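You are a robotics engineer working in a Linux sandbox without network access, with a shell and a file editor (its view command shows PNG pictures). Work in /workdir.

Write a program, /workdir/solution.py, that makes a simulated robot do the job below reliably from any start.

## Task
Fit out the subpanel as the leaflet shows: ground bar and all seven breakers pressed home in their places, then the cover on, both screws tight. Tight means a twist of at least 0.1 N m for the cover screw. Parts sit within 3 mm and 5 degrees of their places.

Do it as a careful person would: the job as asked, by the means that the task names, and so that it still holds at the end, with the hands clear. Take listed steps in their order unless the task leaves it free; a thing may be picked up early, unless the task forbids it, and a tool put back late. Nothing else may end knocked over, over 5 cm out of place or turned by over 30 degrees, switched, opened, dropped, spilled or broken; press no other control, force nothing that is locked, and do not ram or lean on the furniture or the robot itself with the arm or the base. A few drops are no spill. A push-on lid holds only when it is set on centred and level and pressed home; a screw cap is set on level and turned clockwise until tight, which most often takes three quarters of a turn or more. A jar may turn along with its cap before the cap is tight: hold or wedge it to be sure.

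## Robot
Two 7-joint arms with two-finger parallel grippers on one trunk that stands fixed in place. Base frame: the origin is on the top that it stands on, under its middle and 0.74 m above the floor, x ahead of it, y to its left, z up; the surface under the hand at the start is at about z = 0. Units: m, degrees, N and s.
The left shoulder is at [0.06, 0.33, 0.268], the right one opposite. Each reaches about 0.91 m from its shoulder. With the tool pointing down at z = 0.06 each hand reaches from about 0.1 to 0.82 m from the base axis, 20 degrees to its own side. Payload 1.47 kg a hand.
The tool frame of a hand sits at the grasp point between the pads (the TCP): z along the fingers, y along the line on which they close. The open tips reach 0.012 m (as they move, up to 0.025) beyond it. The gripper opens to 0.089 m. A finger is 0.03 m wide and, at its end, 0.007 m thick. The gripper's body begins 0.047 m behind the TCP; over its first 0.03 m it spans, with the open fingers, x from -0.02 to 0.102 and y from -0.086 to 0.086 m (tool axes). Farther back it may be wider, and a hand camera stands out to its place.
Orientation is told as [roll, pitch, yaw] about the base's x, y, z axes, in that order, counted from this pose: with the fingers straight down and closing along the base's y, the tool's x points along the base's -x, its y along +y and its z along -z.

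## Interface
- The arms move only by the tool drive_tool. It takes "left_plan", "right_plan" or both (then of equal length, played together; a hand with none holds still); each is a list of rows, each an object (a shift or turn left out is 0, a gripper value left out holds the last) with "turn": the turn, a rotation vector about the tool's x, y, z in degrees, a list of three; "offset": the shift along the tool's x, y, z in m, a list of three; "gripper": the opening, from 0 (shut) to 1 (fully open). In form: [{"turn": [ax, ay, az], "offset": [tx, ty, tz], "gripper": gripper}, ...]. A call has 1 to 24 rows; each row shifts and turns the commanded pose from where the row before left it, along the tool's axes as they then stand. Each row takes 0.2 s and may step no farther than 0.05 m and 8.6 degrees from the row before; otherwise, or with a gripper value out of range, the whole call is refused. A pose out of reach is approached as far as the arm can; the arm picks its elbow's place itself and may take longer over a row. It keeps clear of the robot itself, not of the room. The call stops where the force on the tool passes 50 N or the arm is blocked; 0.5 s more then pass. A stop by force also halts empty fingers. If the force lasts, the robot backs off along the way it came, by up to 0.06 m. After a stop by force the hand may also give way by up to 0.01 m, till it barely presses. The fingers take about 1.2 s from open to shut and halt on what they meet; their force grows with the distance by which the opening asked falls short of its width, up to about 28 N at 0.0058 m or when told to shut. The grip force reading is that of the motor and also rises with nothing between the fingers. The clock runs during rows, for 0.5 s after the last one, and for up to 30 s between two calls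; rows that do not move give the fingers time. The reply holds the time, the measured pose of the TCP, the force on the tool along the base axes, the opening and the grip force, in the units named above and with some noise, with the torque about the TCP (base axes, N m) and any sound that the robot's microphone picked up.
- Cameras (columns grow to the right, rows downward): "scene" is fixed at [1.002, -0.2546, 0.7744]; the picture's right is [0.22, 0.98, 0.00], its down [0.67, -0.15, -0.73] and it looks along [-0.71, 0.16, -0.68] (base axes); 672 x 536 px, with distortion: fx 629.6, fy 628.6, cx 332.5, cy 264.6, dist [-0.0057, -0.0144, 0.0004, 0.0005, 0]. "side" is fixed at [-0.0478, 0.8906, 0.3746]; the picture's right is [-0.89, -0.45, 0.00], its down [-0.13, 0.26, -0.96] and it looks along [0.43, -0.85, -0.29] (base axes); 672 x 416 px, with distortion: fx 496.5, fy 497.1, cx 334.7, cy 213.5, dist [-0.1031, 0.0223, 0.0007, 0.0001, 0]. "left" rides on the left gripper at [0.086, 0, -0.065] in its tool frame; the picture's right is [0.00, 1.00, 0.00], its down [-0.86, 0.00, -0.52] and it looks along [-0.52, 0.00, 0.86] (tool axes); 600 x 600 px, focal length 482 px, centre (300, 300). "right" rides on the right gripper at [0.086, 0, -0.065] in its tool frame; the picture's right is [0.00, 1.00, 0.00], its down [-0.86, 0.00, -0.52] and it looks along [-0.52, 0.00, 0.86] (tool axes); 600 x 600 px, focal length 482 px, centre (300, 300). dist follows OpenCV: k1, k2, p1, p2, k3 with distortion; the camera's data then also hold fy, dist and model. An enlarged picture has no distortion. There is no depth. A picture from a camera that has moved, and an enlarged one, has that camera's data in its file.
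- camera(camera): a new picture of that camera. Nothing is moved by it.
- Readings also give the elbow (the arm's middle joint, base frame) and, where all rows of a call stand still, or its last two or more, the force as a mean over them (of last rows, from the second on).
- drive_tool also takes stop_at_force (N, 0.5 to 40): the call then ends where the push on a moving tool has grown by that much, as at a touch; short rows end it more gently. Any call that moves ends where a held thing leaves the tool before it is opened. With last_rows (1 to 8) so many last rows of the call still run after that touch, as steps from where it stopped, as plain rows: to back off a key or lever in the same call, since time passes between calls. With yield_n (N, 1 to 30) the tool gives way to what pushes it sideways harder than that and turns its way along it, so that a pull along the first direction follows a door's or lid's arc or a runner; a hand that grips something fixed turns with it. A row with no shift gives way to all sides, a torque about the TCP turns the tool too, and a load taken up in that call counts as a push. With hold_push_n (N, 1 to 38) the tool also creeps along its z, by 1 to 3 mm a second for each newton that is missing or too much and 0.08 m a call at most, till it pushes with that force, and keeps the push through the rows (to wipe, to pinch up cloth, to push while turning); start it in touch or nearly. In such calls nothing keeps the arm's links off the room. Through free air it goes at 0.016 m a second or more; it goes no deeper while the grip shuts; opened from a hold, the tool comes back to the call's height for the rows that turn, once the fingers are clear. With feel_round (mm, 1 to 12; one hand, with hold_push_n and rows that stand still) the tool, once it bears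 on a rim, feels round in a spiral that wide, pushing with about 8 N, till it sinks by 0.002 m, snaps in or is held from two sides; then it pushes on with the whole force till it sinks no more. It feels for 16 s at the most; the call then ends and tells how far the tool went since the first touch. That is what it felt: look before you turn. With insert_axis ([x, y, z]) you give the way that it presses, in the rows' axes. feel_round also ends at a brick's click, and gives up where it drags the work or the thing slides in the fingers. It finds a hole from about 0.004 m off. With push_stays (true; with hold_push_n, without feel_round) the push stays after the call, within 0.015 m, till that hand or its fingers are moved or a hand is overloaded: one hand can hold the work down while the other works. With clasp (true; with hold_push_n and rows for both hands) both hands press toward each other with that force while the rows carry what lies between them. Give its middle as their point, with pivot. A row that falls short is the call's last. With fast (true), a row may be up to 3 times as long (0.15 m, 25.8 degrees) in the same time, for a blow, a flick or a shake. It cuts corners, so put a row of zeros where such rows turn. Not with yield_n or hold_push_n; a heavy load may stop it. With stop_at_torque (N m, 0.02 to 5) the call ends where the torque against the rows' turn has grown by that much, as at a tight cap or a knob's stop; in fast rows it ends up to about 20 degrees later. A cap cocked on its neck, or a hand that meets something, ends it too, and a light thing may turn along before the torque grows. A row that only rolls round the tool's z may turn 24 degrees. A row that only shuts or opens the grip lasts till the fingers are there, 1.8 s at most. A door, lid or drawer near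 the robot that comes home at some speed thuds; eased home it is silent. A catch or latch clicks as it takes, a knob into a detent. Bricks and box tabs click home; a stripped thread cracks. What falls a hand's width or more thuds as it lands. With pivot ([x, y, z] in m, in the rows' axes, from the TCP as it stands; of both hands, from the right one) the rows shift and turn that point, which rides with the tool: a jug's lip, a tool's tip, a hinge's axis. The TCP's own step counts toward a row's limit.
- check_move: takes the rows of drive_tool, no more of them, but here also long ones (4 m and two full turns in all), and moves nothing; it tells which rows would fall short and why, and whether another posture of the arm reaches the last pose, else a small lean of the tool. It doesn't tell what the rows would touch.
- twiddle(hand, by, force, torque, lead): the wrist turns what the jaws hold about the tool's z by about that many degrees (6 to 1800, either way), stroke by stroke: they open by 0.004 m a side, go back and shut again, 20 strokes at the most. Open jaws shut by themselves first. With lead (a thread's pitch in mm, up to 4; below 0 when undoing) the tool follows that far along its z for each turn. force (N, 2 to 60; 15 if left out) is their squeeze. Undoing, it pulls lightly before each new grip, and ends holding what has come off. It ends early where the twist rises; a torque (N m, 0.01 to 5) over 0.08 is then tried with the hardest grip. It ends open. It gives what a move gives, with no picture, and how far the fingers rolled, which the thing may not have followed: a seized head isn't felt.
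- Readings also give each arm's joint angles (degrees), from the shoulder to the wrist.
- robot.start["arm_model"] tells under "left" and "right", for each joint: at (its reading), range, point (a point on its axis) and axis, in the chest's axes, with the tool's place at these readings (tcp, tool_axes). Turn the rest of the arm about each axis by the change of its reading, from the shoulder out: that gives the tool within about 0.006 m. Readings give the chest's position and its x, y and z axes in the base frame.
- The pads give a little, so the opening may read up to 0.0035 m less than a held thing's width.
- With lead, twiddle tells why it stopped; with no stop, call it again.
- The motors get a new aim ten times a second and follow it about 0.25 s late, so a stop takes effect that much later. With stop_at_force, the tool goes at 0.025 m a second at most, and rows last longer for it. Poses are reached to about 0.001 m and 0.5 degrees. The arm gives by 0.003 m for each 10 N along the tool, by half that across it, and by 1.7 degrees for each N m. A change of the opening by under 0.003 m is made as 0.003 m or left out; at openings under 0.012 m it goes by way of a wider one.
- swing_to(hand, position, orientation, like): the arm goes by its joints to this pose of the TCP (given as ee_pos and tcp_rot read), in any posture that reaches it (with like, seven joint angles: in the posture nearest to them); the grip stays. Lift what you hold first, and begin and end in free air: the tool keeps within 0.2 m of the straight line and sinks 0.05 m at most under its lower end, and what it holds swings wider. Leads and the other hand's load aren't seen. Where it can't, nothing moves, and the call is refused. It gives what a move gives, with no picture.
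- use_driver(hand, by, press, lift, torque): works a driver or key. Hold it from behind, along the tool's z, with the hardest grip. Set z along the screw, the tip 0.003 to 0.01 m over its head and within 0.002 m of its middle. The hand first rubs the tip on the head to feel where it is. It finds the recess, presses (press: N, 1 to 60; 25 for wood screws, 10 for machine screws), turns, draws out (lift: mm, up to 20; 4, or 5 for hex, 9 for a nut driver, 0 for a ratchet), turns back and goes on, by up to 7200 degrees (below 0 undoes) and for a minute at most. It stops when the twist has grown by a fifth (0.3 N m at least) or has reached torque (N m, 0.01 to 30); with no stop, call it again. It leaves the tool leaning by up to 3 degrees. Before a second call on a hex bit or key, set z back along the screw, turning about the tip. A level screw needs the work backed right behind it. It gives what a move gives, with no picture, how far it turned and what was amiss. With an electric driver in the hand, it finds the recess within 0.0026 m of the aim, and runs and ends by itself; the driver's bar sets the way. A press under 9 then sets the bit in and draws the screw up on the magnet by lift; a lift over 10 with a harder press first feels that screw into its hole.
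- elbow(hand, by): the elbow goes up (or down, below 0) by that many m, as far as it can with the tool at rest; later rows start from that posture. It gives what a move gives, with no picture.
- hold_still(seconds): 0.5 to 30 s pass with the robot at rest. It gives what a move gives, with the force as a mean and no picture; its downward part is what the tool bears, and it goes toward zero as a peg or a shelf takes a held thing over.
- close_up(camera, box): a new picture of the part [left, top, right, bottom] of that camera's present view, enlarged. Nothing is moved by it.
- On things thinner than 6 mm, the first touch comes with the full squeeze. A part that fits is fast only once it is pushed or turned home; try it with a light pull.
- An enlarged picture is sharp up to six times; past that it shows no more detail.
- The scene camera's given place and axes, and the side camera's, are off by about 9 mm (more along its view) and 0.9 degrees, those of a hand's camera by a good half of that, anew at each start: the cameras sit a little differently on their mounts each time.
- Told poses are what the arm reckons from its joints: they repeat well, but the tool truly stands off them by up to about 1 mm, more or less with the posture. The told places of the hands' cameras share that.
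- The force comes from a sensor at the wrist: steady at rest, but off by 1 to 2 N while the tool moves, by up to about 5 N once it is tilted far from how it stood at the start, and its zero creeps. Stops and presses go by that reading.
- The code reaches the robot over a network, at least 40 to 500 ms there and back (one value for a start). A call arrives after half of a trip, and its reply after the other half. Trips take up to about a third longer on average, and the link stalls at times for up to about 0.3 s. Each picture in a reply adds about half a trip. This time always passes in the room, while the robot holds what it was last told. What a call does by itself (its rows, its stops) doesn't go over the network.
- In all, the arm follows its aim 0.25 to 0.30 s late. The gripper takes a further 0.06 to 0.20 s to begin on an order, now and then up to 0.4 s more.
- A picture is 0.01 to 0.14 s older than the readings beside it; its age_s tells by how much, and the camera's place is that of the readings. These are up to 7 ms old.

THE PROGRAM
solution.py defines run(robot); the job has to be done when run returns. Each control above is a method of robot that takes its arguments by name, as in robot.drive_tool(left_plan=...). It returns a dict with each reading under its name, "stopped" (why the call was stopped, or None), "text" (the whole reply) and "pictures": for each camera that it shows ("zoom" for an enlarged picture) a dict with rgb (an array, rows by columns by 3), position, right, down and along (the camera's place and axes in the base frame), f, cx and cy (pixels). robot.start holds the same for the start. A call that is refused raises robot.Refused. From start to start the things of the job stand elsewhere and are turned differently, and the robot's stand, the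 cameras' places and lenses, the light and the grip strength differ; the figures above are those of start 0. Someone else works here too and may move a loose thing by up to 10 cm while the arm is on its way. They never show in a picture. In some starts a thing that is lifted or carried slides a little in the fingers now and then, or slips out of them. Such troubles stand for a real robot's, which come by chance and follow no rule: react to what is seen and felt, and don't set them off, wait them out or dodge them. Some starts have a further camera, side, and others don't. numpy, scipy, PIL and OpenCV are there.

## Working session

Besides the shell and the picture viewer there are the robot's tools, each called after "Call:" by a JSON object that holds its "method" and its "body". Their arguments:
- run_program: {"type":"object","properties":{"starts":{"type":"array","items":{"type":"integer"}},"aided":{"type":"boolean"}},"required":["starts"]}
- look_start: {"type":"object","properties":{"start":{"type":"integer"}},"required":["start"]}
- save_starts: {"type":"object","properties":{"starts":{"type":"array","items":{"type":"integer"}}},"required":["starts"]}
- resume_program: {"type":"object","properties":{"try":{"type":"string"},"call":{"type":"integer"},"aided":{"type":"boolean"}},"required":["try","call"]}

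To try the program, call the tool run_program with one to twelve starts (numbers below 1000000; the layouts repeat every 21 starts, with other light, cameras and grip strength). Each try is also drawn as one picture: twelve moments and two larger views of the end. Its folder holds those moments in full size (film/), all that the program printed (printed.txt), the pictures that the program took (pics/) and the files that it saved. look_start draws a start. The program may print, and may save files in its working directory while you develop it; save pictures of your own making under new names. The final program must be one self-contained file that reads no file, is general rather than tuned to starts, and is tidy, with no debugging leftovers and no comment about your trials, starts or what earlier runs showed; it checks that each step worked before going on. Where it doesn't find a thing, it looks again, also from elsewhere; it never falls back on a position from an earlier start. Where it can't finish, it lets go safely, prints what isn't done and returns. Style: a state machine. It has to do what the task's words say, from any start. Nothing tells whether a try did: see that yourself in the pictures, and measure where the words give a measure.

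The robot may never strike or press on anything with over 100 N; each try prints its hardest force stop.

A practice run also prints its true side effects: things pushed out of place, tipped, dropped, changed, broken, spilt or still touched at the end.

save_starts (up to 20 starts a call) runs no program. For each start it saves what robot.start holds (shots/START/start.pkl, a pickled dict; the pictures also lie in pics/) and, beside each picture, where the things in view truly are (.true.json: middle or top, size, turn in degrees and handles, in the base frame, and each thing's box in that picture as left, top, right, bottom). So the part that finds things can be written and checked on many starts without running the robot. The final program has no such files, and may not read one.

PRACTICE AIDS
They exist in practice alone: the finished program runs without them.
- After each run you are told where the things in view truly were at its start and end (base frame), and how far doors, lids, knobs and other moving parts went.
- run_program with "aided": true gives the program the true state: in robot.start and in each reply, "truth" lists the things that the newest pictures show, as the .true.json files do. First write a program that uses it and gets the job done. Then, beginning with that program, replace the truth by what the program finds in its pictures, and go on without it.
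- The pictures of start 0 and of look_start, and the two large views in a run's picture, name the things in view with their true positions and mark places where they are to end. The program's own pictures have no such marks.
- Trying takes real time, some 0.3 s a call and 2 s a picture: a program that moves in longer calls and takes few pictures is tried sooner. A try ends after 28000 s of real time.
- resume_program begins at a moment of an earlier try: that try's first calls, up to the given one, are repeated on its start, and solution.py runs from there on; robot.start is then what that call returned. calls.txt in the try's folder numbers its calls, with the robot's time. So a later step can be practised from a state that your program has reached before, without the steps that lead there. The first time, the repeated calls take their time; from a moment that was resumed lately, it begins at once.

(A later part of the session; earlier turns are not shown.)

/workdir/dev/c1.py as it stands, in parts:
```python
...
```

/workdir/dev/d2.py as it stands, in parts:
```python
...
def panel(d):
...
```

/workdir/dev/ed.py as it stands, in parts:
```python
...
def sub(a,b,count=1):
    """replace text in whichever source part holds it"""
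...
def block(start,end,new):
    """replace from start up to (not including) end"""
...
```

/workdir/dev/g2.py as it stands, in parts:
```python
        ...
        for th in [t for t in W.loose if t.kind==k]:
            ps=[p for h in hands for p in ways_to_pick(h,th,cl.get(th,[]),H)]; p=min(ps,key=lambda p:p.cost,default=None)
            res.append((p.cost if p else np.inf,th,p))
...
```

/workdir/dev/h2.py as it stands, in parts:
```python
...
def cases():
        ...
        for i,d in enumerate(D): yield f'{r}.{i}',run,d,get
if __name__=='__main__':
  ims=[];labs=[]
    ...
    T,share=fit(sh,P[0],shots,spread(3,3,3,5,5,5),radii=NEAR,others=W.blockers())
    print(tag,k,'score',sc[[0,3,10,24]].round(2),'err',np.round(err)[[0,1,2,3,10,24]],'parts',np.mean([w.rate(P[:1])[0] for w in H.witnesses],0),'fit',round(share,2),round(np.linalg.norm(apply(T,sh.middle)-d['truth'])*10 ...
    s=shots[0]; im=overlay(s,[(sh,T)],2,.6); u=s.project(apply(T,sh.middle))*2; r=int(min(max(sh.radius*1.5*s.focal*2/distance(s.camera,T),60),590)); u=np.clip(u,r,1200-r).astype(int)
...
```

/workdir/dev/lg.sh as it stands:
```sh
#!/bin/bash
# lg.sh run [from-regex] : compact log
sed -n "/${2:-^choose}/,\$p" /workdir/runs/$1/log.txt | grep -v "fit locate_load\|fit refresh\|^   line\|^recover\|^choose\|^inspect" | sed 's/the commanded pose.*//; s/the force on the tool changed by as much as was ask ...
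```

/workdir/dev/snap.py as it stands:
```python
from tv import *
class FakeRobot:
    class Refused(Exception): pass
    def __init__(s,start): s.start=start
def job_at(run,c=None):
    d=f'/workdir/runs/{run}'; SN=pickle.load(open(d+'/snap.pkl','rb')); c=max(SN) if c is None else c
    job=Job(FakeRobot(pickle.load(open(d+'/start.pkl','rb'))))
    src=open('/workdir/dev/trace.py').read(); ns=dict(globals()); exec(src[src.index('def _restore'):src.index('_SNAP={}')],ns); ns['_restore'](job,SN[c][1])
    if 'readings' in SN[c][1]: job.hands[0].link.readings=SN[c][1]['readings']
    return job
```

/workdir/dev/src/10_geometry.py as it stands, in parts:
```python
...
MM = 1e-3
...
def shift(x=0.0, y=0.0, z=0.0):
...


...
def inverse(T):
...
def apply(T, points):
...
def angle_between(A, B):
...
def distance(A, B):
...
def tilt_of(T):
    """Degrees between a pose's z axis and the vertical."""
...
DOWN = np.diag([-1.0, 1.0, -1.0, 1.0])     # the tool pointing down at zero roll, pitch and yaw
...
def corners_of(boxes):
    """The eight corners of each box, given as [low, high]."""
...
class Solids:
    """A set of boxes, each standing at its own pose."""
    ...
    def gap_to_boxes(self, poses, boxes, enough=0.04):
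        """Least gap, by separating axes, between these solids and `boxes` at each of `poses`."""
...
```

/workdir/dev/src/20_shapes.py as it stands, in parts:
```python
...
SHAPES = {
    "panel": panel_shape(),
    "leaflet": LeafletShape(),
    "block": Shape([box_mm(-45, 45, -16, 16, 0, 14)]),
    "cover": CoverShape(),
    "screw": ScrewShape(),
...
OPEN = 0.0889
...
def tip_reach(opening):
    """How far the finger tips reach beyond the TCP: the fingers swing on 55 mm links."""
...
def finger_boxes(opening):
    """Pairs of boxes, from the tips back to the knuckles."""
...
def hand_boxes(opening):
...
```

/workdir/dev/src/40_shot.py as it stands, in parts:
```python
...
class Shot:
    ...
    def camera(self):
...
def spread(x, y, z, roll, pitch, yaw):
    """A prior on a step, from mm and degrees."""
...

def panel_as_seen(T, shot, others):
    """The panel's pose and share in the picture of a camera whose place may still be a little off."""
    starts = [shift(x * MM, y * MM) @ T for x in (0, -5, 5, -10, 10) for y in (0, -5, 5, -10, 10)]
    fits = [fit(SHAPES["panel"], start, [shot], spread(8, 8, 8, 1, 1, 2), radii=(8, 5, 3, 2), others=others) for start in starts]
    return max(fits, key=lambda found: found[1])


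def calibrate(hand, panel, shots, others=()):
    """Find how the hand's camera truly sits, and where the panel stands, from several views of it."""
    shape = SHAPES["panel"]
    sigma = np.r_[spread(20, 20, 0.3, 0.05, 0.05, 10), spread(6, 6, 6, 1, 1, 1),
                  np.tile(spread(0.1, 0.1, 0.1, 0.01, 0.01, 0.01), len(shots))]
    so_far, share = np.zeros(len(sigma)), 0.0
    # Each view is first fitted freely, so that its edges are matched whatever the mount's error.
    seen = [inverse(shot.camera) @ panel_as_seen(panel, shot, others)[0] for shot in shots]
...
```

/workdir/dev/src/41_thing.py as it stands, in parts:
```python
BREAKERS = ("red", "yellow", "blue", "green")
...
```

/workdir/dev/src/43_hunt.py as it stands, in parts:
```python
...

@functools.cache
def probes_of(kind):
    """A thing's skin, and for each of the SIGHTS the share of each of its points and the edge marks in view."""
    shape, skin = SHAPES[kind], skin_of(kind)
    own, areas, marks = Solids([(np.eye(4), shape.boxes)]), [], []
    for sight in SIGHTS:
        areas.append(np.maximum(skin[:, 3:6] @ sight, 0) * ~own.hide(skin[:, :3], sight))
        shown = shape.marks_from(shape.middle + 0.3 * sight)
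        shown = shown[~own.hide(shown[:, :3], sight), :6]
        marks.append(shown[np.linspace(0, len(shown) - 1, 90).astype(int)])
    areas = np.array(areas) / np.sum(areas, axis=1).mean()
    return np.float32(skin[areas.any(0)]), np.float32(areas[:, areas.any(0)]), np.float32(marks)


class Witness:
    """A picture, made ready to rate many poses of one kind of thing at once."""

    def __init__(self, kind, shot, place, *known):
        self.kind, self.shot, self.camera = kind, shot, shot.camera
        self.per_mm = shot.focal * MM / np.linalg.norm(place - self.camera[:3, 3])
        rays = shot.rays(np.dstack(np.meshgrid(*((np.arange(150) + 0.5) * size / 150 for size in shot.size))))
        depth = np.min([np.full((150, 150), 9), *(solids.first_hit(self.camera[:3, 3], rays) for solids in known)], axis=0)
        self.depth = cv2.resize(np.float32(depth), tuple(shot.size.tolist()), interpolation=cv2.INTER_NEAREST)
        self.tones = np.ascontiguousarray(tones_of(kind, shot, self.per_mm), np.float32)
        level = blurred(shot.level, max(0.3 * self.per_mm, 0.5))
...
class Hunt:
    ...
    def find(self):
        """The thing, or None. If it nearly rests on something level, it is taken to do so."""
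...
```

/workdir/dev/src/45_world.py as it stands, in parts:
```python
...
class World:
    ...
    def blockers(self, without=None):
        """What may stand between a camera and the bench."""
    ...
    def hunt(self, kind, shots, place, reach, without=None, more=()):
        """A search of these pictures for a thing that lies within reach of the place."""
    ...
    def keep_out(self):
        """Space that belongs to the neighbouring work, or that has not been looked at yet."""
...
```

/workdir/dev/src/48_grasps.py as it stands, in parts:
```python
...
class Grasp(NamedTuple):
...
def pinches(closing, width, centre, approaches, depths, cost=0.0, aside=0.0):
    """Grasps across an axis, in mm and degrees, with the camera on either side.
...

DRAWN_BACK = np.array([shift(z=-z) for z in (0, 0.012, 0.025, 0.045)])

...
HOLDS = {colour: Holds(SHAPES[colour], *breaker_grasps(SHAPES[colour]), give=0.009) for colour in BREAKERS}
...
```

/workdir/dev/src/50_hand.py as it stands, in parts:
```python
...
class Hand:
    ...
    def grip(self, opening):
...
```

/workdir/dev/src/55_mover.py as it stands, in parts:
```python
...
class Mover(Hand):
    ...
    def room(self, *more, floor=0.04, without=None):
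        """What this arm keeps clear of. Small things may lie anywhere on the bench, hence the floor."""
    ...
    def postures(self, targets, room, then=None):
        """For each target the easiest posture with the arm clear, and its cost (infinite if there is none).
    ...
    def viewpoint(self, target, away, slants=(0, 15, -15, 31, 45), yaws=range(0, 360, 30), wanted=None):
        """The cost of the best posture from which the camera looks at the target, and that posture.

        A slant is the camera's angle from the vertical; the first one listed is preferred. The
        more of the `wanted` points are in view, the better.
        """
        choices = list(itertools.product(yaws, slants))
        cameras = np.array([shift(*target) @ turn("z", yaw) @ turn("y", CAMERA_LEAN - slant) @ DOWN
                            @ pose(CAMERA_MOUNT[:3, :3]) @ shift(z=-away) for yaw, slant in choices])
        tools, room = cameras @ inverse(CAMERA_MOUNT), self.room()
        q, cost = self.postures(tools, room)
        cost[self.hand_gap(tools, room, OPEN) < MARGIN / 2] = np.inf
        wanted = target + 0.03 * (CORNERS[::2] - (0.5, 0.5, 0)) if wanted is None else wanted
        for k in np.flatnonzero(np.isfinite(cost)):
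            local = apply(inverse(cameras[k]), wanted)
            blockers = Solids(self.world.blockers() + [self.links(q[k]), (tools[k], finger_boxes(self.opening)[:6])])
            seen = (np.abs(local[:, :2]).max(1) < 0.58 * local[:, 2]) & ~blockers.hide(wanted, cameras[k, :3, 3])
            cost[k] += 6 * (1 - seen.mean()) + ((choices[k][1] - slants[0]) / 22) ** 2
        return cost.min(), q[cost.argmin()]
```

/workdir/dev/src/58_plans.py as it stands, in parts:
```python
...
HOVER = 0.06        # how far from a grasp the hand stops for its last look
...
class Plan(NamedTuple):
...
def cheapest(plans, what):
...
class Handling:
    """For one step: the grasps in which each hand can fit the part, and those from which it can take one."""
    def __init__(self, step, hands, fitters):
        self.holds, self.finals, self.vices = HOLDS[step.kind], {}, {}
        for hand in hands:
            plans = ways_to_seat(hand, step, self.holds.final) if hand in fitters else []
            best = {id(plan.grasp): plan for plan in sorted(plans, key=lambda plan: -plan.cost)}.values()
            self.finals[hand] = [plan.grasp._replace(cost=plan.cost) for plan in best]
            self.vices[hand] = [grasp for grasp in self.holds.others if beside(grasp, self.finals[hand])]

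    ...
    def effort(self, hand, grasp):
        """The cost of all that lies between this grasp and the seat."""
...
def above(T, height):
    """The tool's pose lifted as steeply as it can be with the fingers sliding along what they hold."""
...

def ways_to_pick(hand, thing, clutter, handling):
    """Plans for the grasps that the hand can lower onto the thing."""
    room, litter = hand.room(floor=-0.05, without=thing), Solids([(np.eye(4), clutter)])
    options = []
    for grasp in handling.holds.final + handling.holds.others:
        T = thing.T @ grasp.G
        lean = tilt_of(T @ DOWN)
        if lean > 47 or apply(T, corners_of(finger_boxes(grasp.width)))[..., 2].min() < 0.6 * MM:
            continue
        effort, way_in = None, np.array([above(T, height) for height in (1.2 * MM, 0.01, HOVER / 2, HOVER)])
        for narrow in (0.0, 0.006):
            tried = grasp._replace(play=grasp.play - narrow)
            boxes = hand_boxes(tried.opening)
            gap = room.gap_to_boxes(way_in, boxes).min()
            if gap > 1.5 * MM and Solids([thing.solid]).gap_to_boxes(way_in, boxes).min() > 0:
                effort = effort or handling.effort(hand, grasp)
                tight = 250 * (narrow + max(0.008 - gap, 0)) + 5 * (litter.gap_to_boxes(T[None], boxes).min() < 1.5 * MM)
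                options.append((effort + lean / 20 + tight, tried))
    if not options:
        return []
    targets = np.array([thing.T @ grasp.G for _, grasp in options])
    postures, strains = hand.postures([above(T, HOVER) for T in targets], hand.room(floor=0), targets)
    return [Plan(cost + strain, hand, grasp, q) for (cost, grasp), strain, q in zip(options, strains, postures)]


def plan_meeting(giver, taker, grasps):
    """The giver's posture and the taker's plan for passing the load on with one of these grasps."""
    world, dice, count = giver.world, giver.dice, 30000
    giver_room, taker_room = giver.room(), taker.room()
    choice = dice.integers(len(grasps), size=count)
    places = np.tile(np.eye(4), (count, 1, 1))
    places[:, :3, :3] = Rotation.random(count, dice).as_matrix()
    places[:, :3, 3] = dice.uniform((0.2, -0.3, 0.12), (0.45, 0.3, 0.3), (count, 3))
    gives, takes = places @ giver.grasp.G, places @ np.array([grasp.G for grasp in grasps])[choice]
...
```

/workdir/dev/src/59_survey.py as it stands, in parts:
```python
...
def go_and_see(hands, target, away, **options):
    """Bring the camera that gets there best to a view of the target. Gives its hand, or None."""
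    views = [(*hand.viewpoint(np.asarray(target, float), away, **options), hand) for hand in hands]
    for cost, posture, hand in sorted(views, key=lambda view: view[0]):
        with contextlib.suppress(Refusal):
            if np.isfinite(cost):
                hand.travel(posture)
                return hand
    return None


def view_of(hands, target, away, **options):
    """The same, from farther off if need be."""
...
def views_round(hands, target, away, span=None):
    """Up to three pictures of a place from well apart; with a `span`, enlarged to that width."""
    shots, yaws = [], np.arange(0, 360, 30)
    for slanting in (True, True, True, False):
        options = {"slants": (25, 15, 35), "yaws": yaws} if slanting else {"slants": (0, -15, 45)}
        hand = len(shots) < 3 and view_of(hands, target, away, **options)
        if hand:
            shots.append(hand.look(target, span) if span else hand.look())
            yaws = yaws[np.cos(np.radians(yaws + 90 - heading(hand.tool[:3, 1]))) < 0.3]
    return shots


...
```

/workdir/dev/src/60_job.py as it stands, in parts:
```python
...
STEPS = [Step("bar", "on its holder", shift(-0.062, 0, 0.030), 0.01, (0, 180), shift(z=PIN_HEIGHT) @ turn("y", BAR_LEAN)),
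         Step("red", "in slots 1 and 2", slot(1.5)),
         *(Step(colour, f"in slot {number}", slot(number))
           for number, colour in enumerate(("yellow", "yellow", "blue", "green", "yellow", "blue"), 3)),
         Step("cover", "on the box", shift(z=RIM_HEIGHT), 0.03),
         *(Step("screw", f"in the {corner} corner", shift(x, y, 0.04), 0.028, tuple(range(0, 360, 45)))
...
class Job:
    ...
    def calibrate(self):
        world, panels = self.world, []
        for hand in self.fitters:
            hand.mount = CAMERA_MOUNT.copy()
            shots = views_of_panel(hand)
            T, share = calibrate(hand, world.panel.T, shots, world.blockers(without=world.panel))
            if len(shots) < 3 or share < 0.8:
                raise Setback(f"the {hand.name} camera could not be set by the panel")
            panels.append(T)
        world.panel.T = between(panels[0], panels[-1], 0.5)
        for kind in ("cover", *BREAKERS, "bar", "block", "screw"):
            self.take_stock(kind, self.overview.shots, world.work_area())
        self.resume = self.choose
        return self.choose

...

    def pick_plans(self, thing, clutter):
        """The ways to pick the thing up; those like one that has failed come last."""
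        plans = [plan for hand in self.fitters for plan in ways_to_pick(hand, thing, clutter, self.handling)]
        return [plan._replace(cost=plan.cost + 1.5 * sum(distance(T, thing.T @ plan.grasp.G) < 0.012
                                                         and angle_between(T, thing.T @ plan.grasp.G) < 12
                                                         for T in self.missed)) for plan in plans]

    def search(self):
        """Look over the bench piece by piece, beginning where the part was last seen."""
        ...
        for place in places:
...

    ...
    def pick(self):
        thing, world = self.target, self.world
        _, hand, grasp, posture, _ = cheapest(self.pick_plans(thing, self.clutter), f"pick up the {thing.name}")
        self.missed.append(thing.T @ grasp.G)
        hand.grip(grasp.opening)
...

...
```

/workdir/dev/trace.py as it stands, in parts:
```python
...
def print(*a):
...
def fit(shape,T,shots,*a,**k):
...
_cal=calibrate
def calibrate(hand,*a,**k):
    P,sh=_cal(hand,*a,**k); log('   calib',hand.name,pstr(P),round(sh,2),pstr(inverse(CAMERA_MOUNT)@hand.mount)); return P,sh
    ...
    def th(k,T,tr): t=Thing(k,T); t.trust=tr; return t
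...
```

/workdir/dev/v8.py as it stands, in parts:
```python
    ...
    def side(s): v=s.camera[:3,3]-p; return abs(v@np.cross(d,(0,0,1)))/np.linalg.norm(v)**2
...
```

View /workdir/v/a.png

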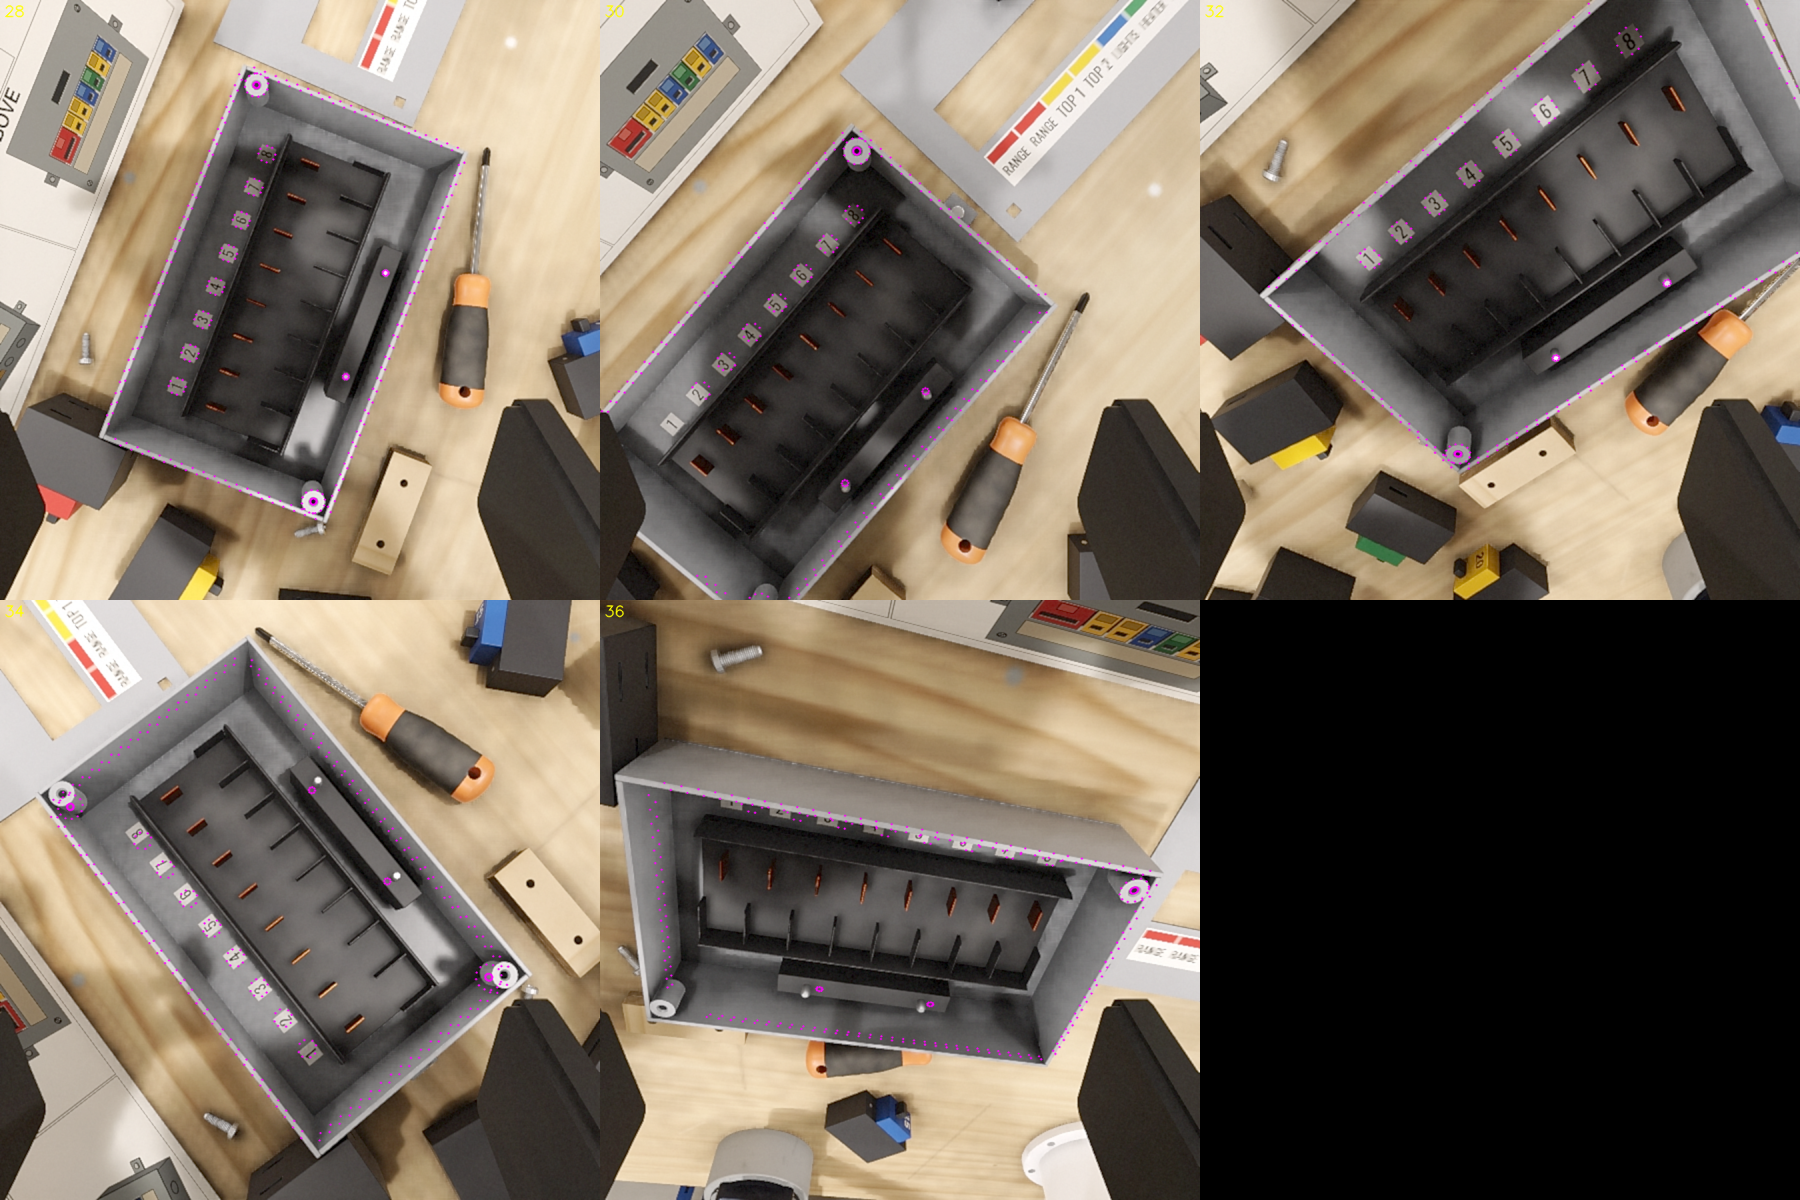

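```bash
cd /workdir/dev; cat > e7.py <<'E'
from ed import *
block("def panel_as_seen(","def calibrate(",'''def panel_as_seen(T, shot, others):
    """The panel's pose and share in the picture of a camera whose place may still be off."""
    best = T, 0.0
    for depth in (0, -13, 13):
        for x, y in itertools.product((0, -5, 5, -10, 10), repeat=2):
            start = shift(*((x, y, 0) + depth * shot.camera[:3, 2]) * MM) @ T
            found = fit(SHAPES["panel"], start, [shot], spread(8, 8, 8, 1, 1, 2), radii=(8, 5, 3, 2), others=others)
            best = max(best, found, key=lambda result: result[1])
        if best[1] > 0.85:
            break
    return best


''')
sub('''            T, share = calibrate(hand, world.panel.T, shots, world.blockers(without=world.panel))
            if len(shots) < 3 or share < 0.8:
''','''            T, share = world.panel.T, 0.0
            for _ in range(3):
                if len(shots) >= 3 and share < 0.9:
                    T, share = calibrate(hand, T, shots, world.blockers(without=world.panel))
            if share < 0.8:
''')
E
python e7.py; python c1.py | head -8; python - <<'E'
from snap import *
job=job_at('027_start23'); th=job.target; hand=job.fitters[0]; room=hand.room(floor=-.05,without=th)
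parts={'leaflet':[job.world.leaflet.solid],'loose':[t.solid for t in job.world.loose if t is not th],'keep':[(np.eye(4),job.world.keep_out())]}
for g in HOLDS['bar'].final+HOLDS['bar'].others:
    T=th.T@g.G; lean=tilt_of(T@DOWN)
    if lean>47 or apply(T,corners_of(finger_boxes(g.width)))[...,2].min()<.0006: continue
    w=np.array([above(T,h) for h in (.0012,.01,.03,.06)]); b=hand_boxes(g.opening-.006)
    gs={k:round(Solids(v).gap_to_boxes(w,b).min()*1000) for k,v in parts.items()}
    if min(gs.values())>-3: print(g.G[:3,3].round(3),round(lean),gs,hand.postures([above(T,HOVER)],hand.room(floor=0),T[None])[1])
E
./lg.sh 027_start29 | grep -v "fit confirm" | head -24
```

```text
[ 0.35 -0.06  0.  ] 482.3 [28, 30, 32, 34, 36]
0.99 [11.35  1.63 15.52] 1.2613515807067432
0.99 [ 9.22  5.21 16.62] 1.3415975511929938
0.95 [12.79  2.96 12.26] 0.7862094515205769
0.98 [ 7.86 -8.85 15.48] 1.1460263360454959
0.94 [ 6.93 12.85 11.14] 1.1484289864641333
0.9636127355425601 [ 0.35 -0.06 -0.  ] [ 5.7   4.24 15.33] [0.99, 0.99, 0.96, 0.98, 0.95]
0.9636127355425601 [ 0.35 -0.06 -0.  ] [ 5.72  4.26 15.36] [0.99, 0.99, 0.96, 0.98, 0.94]
[0.02 0.02 0.01] 0 {'leaflet': 32, 'loose': 0, 'keep': 40} [0.42]
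[0.02 0.04 0.01] 0 {'leaflet': 16, 'loose': -2, 'keep': 40} [0.42]
pick call 34 t 80
   fit pick bar pic37 share 1.00 d[ 0. -0. -0.] a0.1
   feel left left [0.2 0.5 0.7] a0.1 F[ 0.4  0.2 -0.1]
   close_on left bar 15.8/16.0 at [461.  481.3  29.7] lean 30 G [ 24.4 -49.1   8. ] r[-90.  -0.  60.] F[0.1 0.3 0.4]
regrip call 42 t 97
   locate_load left by left d[-0.2 -0.  -0.5] a0.2 trust 1.0
   locate_load left by left d[-0.2 -0.   0.2] a0.2 trust 1.0
   feel right left [-0.1 -0.3 -0.2] a0.6 F[-0.1  0.  -0.5]
   close_on right bar 11.9/12.0 at [354.4  33.2 122.1] lean 37 G [  0.  38. -11.] r[  0.   0. -90.] F[ 0.7  0.2 -0.2]
regrip call 53 t 117
   REFUSED 56 swing_to {'hand': 'right', 'position': [0.328, -0.045, 0.262], 'orientation': [-39.226, -76.988, 133.816], 'like': [10.099, -19.823, 1.704, 157.69, 89.366, 77.75, 34.614]} swin
   [57] check_move right {} ['every row is in reach'] F None z 0 o None
   locate_load right by left d[-0.1  0.5  0.4] a0.4 trust 1.0
   feel left left [-0.5 -0.5  0.6] a0.1 F[ 0.1 -0.2 -0.2]
   close_on left bar 11.9/12.0 at [330.7  -6.  216.1] lean 100 G [ 0.   0.  33.5] r[180.   0. -90.] F[-0.2 -0.7  0. ]
regrip call 69 t 152
   locate_load left by left d[-0.7 -0.1  1.3] a0.1 trust 1.0
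carry call 70 t 152
   locate_load left by left d[ 0.2 -0.  -0.1] a0.1 trust 1.0
   fit panel_in panel pic73 share 1.00 d[ 0.1 -0.1  0.1] a0.0
   feel left left [0.1 0.2 0.7] a0.2 F[ 0.2  0.4 -0.4]
seat_bar call 76 t 163
   locate_load left by left d[ 0.   0.1 -0.1] a0.1 trust 1.0
   fit panel_in panel pic77 share 0.60 d[-0.3  0.  -0.1] a0.0
```

```bash
cd /workdir/dev; cat > e8.py <<'E'
from ed import *
sub('''DRAWN_BACK = np.array(''','''@functools.cache
def makeshift_grasps(kind):
    """For a part that has come to lie in a tight spot: any hold by a good bit of the pads, from any side."""
    boxes, dice = SHAPES[kind].boxes, np.random.default_rng(0)
    zones = [(0, boxes[0]), (2, boxes[0])] if kind == "bar" else []      # closing axis, and the box that is pinched
    if kind in BREAKERS:
        zones = [(0, boxes[0]), (0, boxes[1]), (1, boxes[0]), (1, boxes[1]), (2, boxes[0]),
                 (2, boxes[1] * [(1, 1, 0), (1, 1, 1)])]
    pad = np.mgrid[-14:15:2, 0:1, -19:0:2].reshape(3, -1).T * MM
    grasps = []
    for axis, box in zones:
        width, rims = box[1, axis] - box[0, axis], box + [[-0.012], [0.012]]
        rims[:, axis] = box[:, axis].mean()
        for grasp in pinches("xyz"[axis], width / MM, (0, 0, 0), dice.uniform(0, 360, 7000 // len(zones)), [0]):
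            G = shift(*dice.uniform(*rims)) @ grasp.G
            touched = apply(G, pad + (0, 0, tip_reach(width)))
            touched = touched[((touched > box[0]) & (touched < box[1])).all(1)]
            if len(touched) >= 10:
                lever = np.linalg.norm(touched.mean(0) - boxes[0].mean(0))
                grasps.append(Grasp(G, width, 3 + 40 * lever + 30 / len(touched)))
    return grasps


DRAWN_BACK = np.array(''')
block("def ways_to_pick(","def plan_meeting(",'''def ways_to_pick(hand, thing, grasps, clutter, handling):
    """Plans for the best of these grasps that the hand can lower onto the thing."""
    room, litter, own = hand.room(floor=-0.05, without=thing), Solids([(np.eye(4), clutter)]), Solids([thing.solid])
    options = []
    for grasp in grasps:
        T = thing.T @ grasp.G
        lean = tilt_of(T @ DOWN)
        if lean > 50 or apply(T, corners_of(finger_boxes(grasp.width)[:4]))[..., 2].min() < 0.6 * MM:
            continue
        way_in = np.array([above(T, height) for height in (1.2 * MM, 0.01, HOVER / 2, HOVER)])
        for narrow in (0.007, 0.0):
            tried = grasp._replace(play=grasp.play - narrow)
            boxes = hand_boxes(tried.opening)
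            gap = room.gap_to_boxes(way_in, boxes, 0.008).min()
            if gap < 1.5 * MM or own.gap_to_boxes(way_in, boxes, 1 * MM).min() < 0:
                break
            tight = 250 * (narrow + 0.008 - gap) + 5 * (litter.gap_to_boxes(T[None], boxes).min() < 1.5 * MM)
            options.append((lean / 20 + tight, tried))
    options = sorted(options, key=lambda option: option[0] + option[1].cost)[:150]
    if not options:
        return []
    targets = np.array([thing.T @ grasp.G for _, grasp in options])
    postures, strains = hand.postures([above(T, HOVER) for T in targets], hand.room(floor=0), targets)
    return [Plan(cost + strain + handling.effort(hand, grasp), hand, grasp, q)
            for (cost, grasp), strain, q in zip(options, strains, postures) if np.isfinite(strain)]


''')
block("    def pick_plans(self","    def search(self)",'''    def pick_plans(self, thing, clutter, makeshift=False):
        """The ways to pick the thing up; those like one that has failed come last."""
        grasps = makeshift_grasps(thing.kind) if makeshift else self.handling.holds.final + self.handling.holds.others
        plans = [plan for hand in self.fitters for plan in ways_to_pick(hand, thing, grasps, clutter, self.handling)]
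        return [plan._replace(cost=plan.cost + 1.5 * sum(distance(T, thing.T @ plan.grasp.G) < 0.012
                                                         and angle_between(T, thing.T @ plan.grasp.G) < 12
                                                         for T in self.missed)) for plan in plans]

''')
sub('''        _, hand, grasp, posture, _ = cheapest(self.pick_plans(thing, self.clutter), f"pick up the {thing.name}")
''','''        plans = self.pick_plans(thing, self.clutter)
        if all(plan.cost > 9 for plan in plans):
            plans += self.pick_plans(thing, self.clutter, makeshift=True)
        _, hand, grasp, posture, _ = cheapest(plans, f"pick up the {thing.name}")
''')
sub('''        hand = len(shots) < 3 and view_of(hands, target, away, **options)
        if hand:
''','''        hand = len(shots) < 3 and view_of(hands, target, away, **options)
        if hand:
''')
sub('''    views = [(*hand.viewpoint(''','''    for hand in hands:
        if hand.opening < 0.07:
            hand.grip(OPEN)
    views = [(*hand.viewpoint(''')
sub("(tools[k], finger_boxes(self.opening)[:6])","(tools[k], finger_boxes(OPEN)[:6])")
E
python e8.py; sed -i 's/ways_to_pick(h,th,cl.get/ways_to_pick(h,th,H.holds.final+H.holds.others,cl.get/' g2.py; cat > g3.py <<'E'
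from h2 import *
def show(job,th,tag):
    job.handling=Handling(next(s for s in STEPS if s.kind==th.kind),job.hands,job.fitters); out=tag
    for mk in (False,True):
        t0=time.time(); ps=job.pick_plans(th,[],mk); p=min(ps,key=lambda p:p.cost,default=None)
        out+=f' | {len(ps)} '+(f'{p.cost:.1f} {p.hand.name} w{p.grasp.width*1000:.0f} c{p.grasp.cost:.1f} lean{tilt_of(th.T@p.grasp.G@DOWN):.0f}' if p else '')+f' {time.time()-t0:.0f}s'
    print(out,flush=True)
if __name__=='__main__':
  job=job_at('027_start23'); show(job,job.target,'23')
  for tag,run,d,get in cases():
    job=job_at(run,d['snap']); W=job.world; k=d['kind']; shots=[get(c)[0] for c in d['near']][:3]
    th=W.hunt(k,shots,d['truth']+.01,.06).find()
    if th: show(job,th,f'{tag} {k} {(apply(inverse(W.panel.T),th.middle)*1000).round()} tilt {tilt_of(th.T):.0f}')
    else: print(tag,'none')
E
python g3.py
```

```text
23 | 0  0s | 36 9.9 left w16 c4.9 lean2 2s
24.0 bar [39. 10. 43.] tilt 84 | 64 4.0 left w16 c0.5 lean27 1s | 300 7.8 right w16 c3.5 lean9 6s
24.1 red [-259.    0.   36.] tilt 118 | 32 7.3 left w45 c2.0 lean32 1s | 160 6.5 left w74 c4.3 lean0 4s
24.2 yellow [-106. -259.   15.] tilt 90 | 94 4.7 left w60 c1.0 lean0 2s | 147 6.5 left w60 c3.9 lean18 5s
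24.3 yellow [   9. -264.   33.] tilt 158 | 68 2.0 left w25 c0.0 lean8 0s | 183 5.3 right w25 c3.5 lean1 3s
25.0 bar [-113. -137.    6.] tilt 90 | 18 8.5 left w16 c3.0 lean30 0s | 111 10.9 left w16 c5.3 lean23 2s
25.1 red [ -7. -87.  53.] tilt 134 | 8 7.7 left w45 c2.0 lean48 0s | 127 9.7 left w53 c4.9 lean30 3s
25.2 yellow [-160. -402.   15.] tilt 90 | 82 3.3 left w74 c0.0 lean0 1s | 137 7.3 left w74 c3.7 lean2 3s
25.3 yellow [ -7. -20.  46.] tilt 120 | 70 5.6 left w74 c0.3 lean40 1s | 137 9.1 left w74 c3.9 lean35 4s
40.0 cover [-122.   65.   58.] tilt 18 | 6 3.6 right w14 c2.0 lean13 0s | 0  0s
27.0 screw [136. 107.   4.] tilt 81 | 22 7.1 left w10 c1.3 lean20 0s | 0  0s
27.1 screw [ 28. 174.   4.] tilt 81 | 20 9.7 left w5 c1.5 lean0 0s | 0  0s
```

```bash
cd /workdir; ls dev dev/src; wc -l dev/src/*.py
```

```text
dev:
__pycache__
ba.py
base.py
build.sh
c1.py
cr.py
d1.py
d2.py
d3.py
d4.py
d5.py
d6.py
data.py
dims.py
e1.py
e2.py
e3.py
e4.py
e5.py
e6.py
e7.py
e8.py
ed.py
fake.py
g1.py
g2.py
g3.py
g4.py
h1.py
h2.py
h3.py
lg.sh
lib.py
mont.py
mv.py
s1.py
s2.py
s3.py
s4.py
s5.py
s6.py
s7.py
s8.py
s9.py
sd.py
show.py
snap.py
src
src_bak_ctx7
state3.pkl
t_bar_cover.py
t_collect.py
t_finger.py
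t_reach.py
t_screw_hand.py
t_track.py
tp.pkl
trace.py
tri.py
tv.py
v1.py
v10.py
v11.py
v2.py
v3.py
v4.py
v5.py
v6.py
v7.py
v8.py
v9.py

dev/src:
10_geometry.py
20_shapes.py
30_arm.py
40_shot.py
41_thing.py
42_search.py
43_hunt.py
45_world.py
48_grasps.py
50_hand.py
55_mover.py
56_worker.py
58_plans.py
59_survey.py
60_job.py
   157 dev/src/10_geometry.py
   273 dev/src/20_shapes.py
   117 dev/src/30_arm.py
   220 dev/src/40_shot.py
    32 dev/src/41_thing.py
   211 dev/src/42_search.py
   251 dev/src/43_hunt.py
    69 dev/src/45_world.py
   147 dev/src/48_grasps.py
   118 dev/src/50_hand.py
   174 dev/src/55_mover.py
   127 dev/src/56_worker.py
   151 dev/src/58_plans.py
    82 dev/src/59_survey.py
   574 dev/src/60_job.py
  2703 total
```

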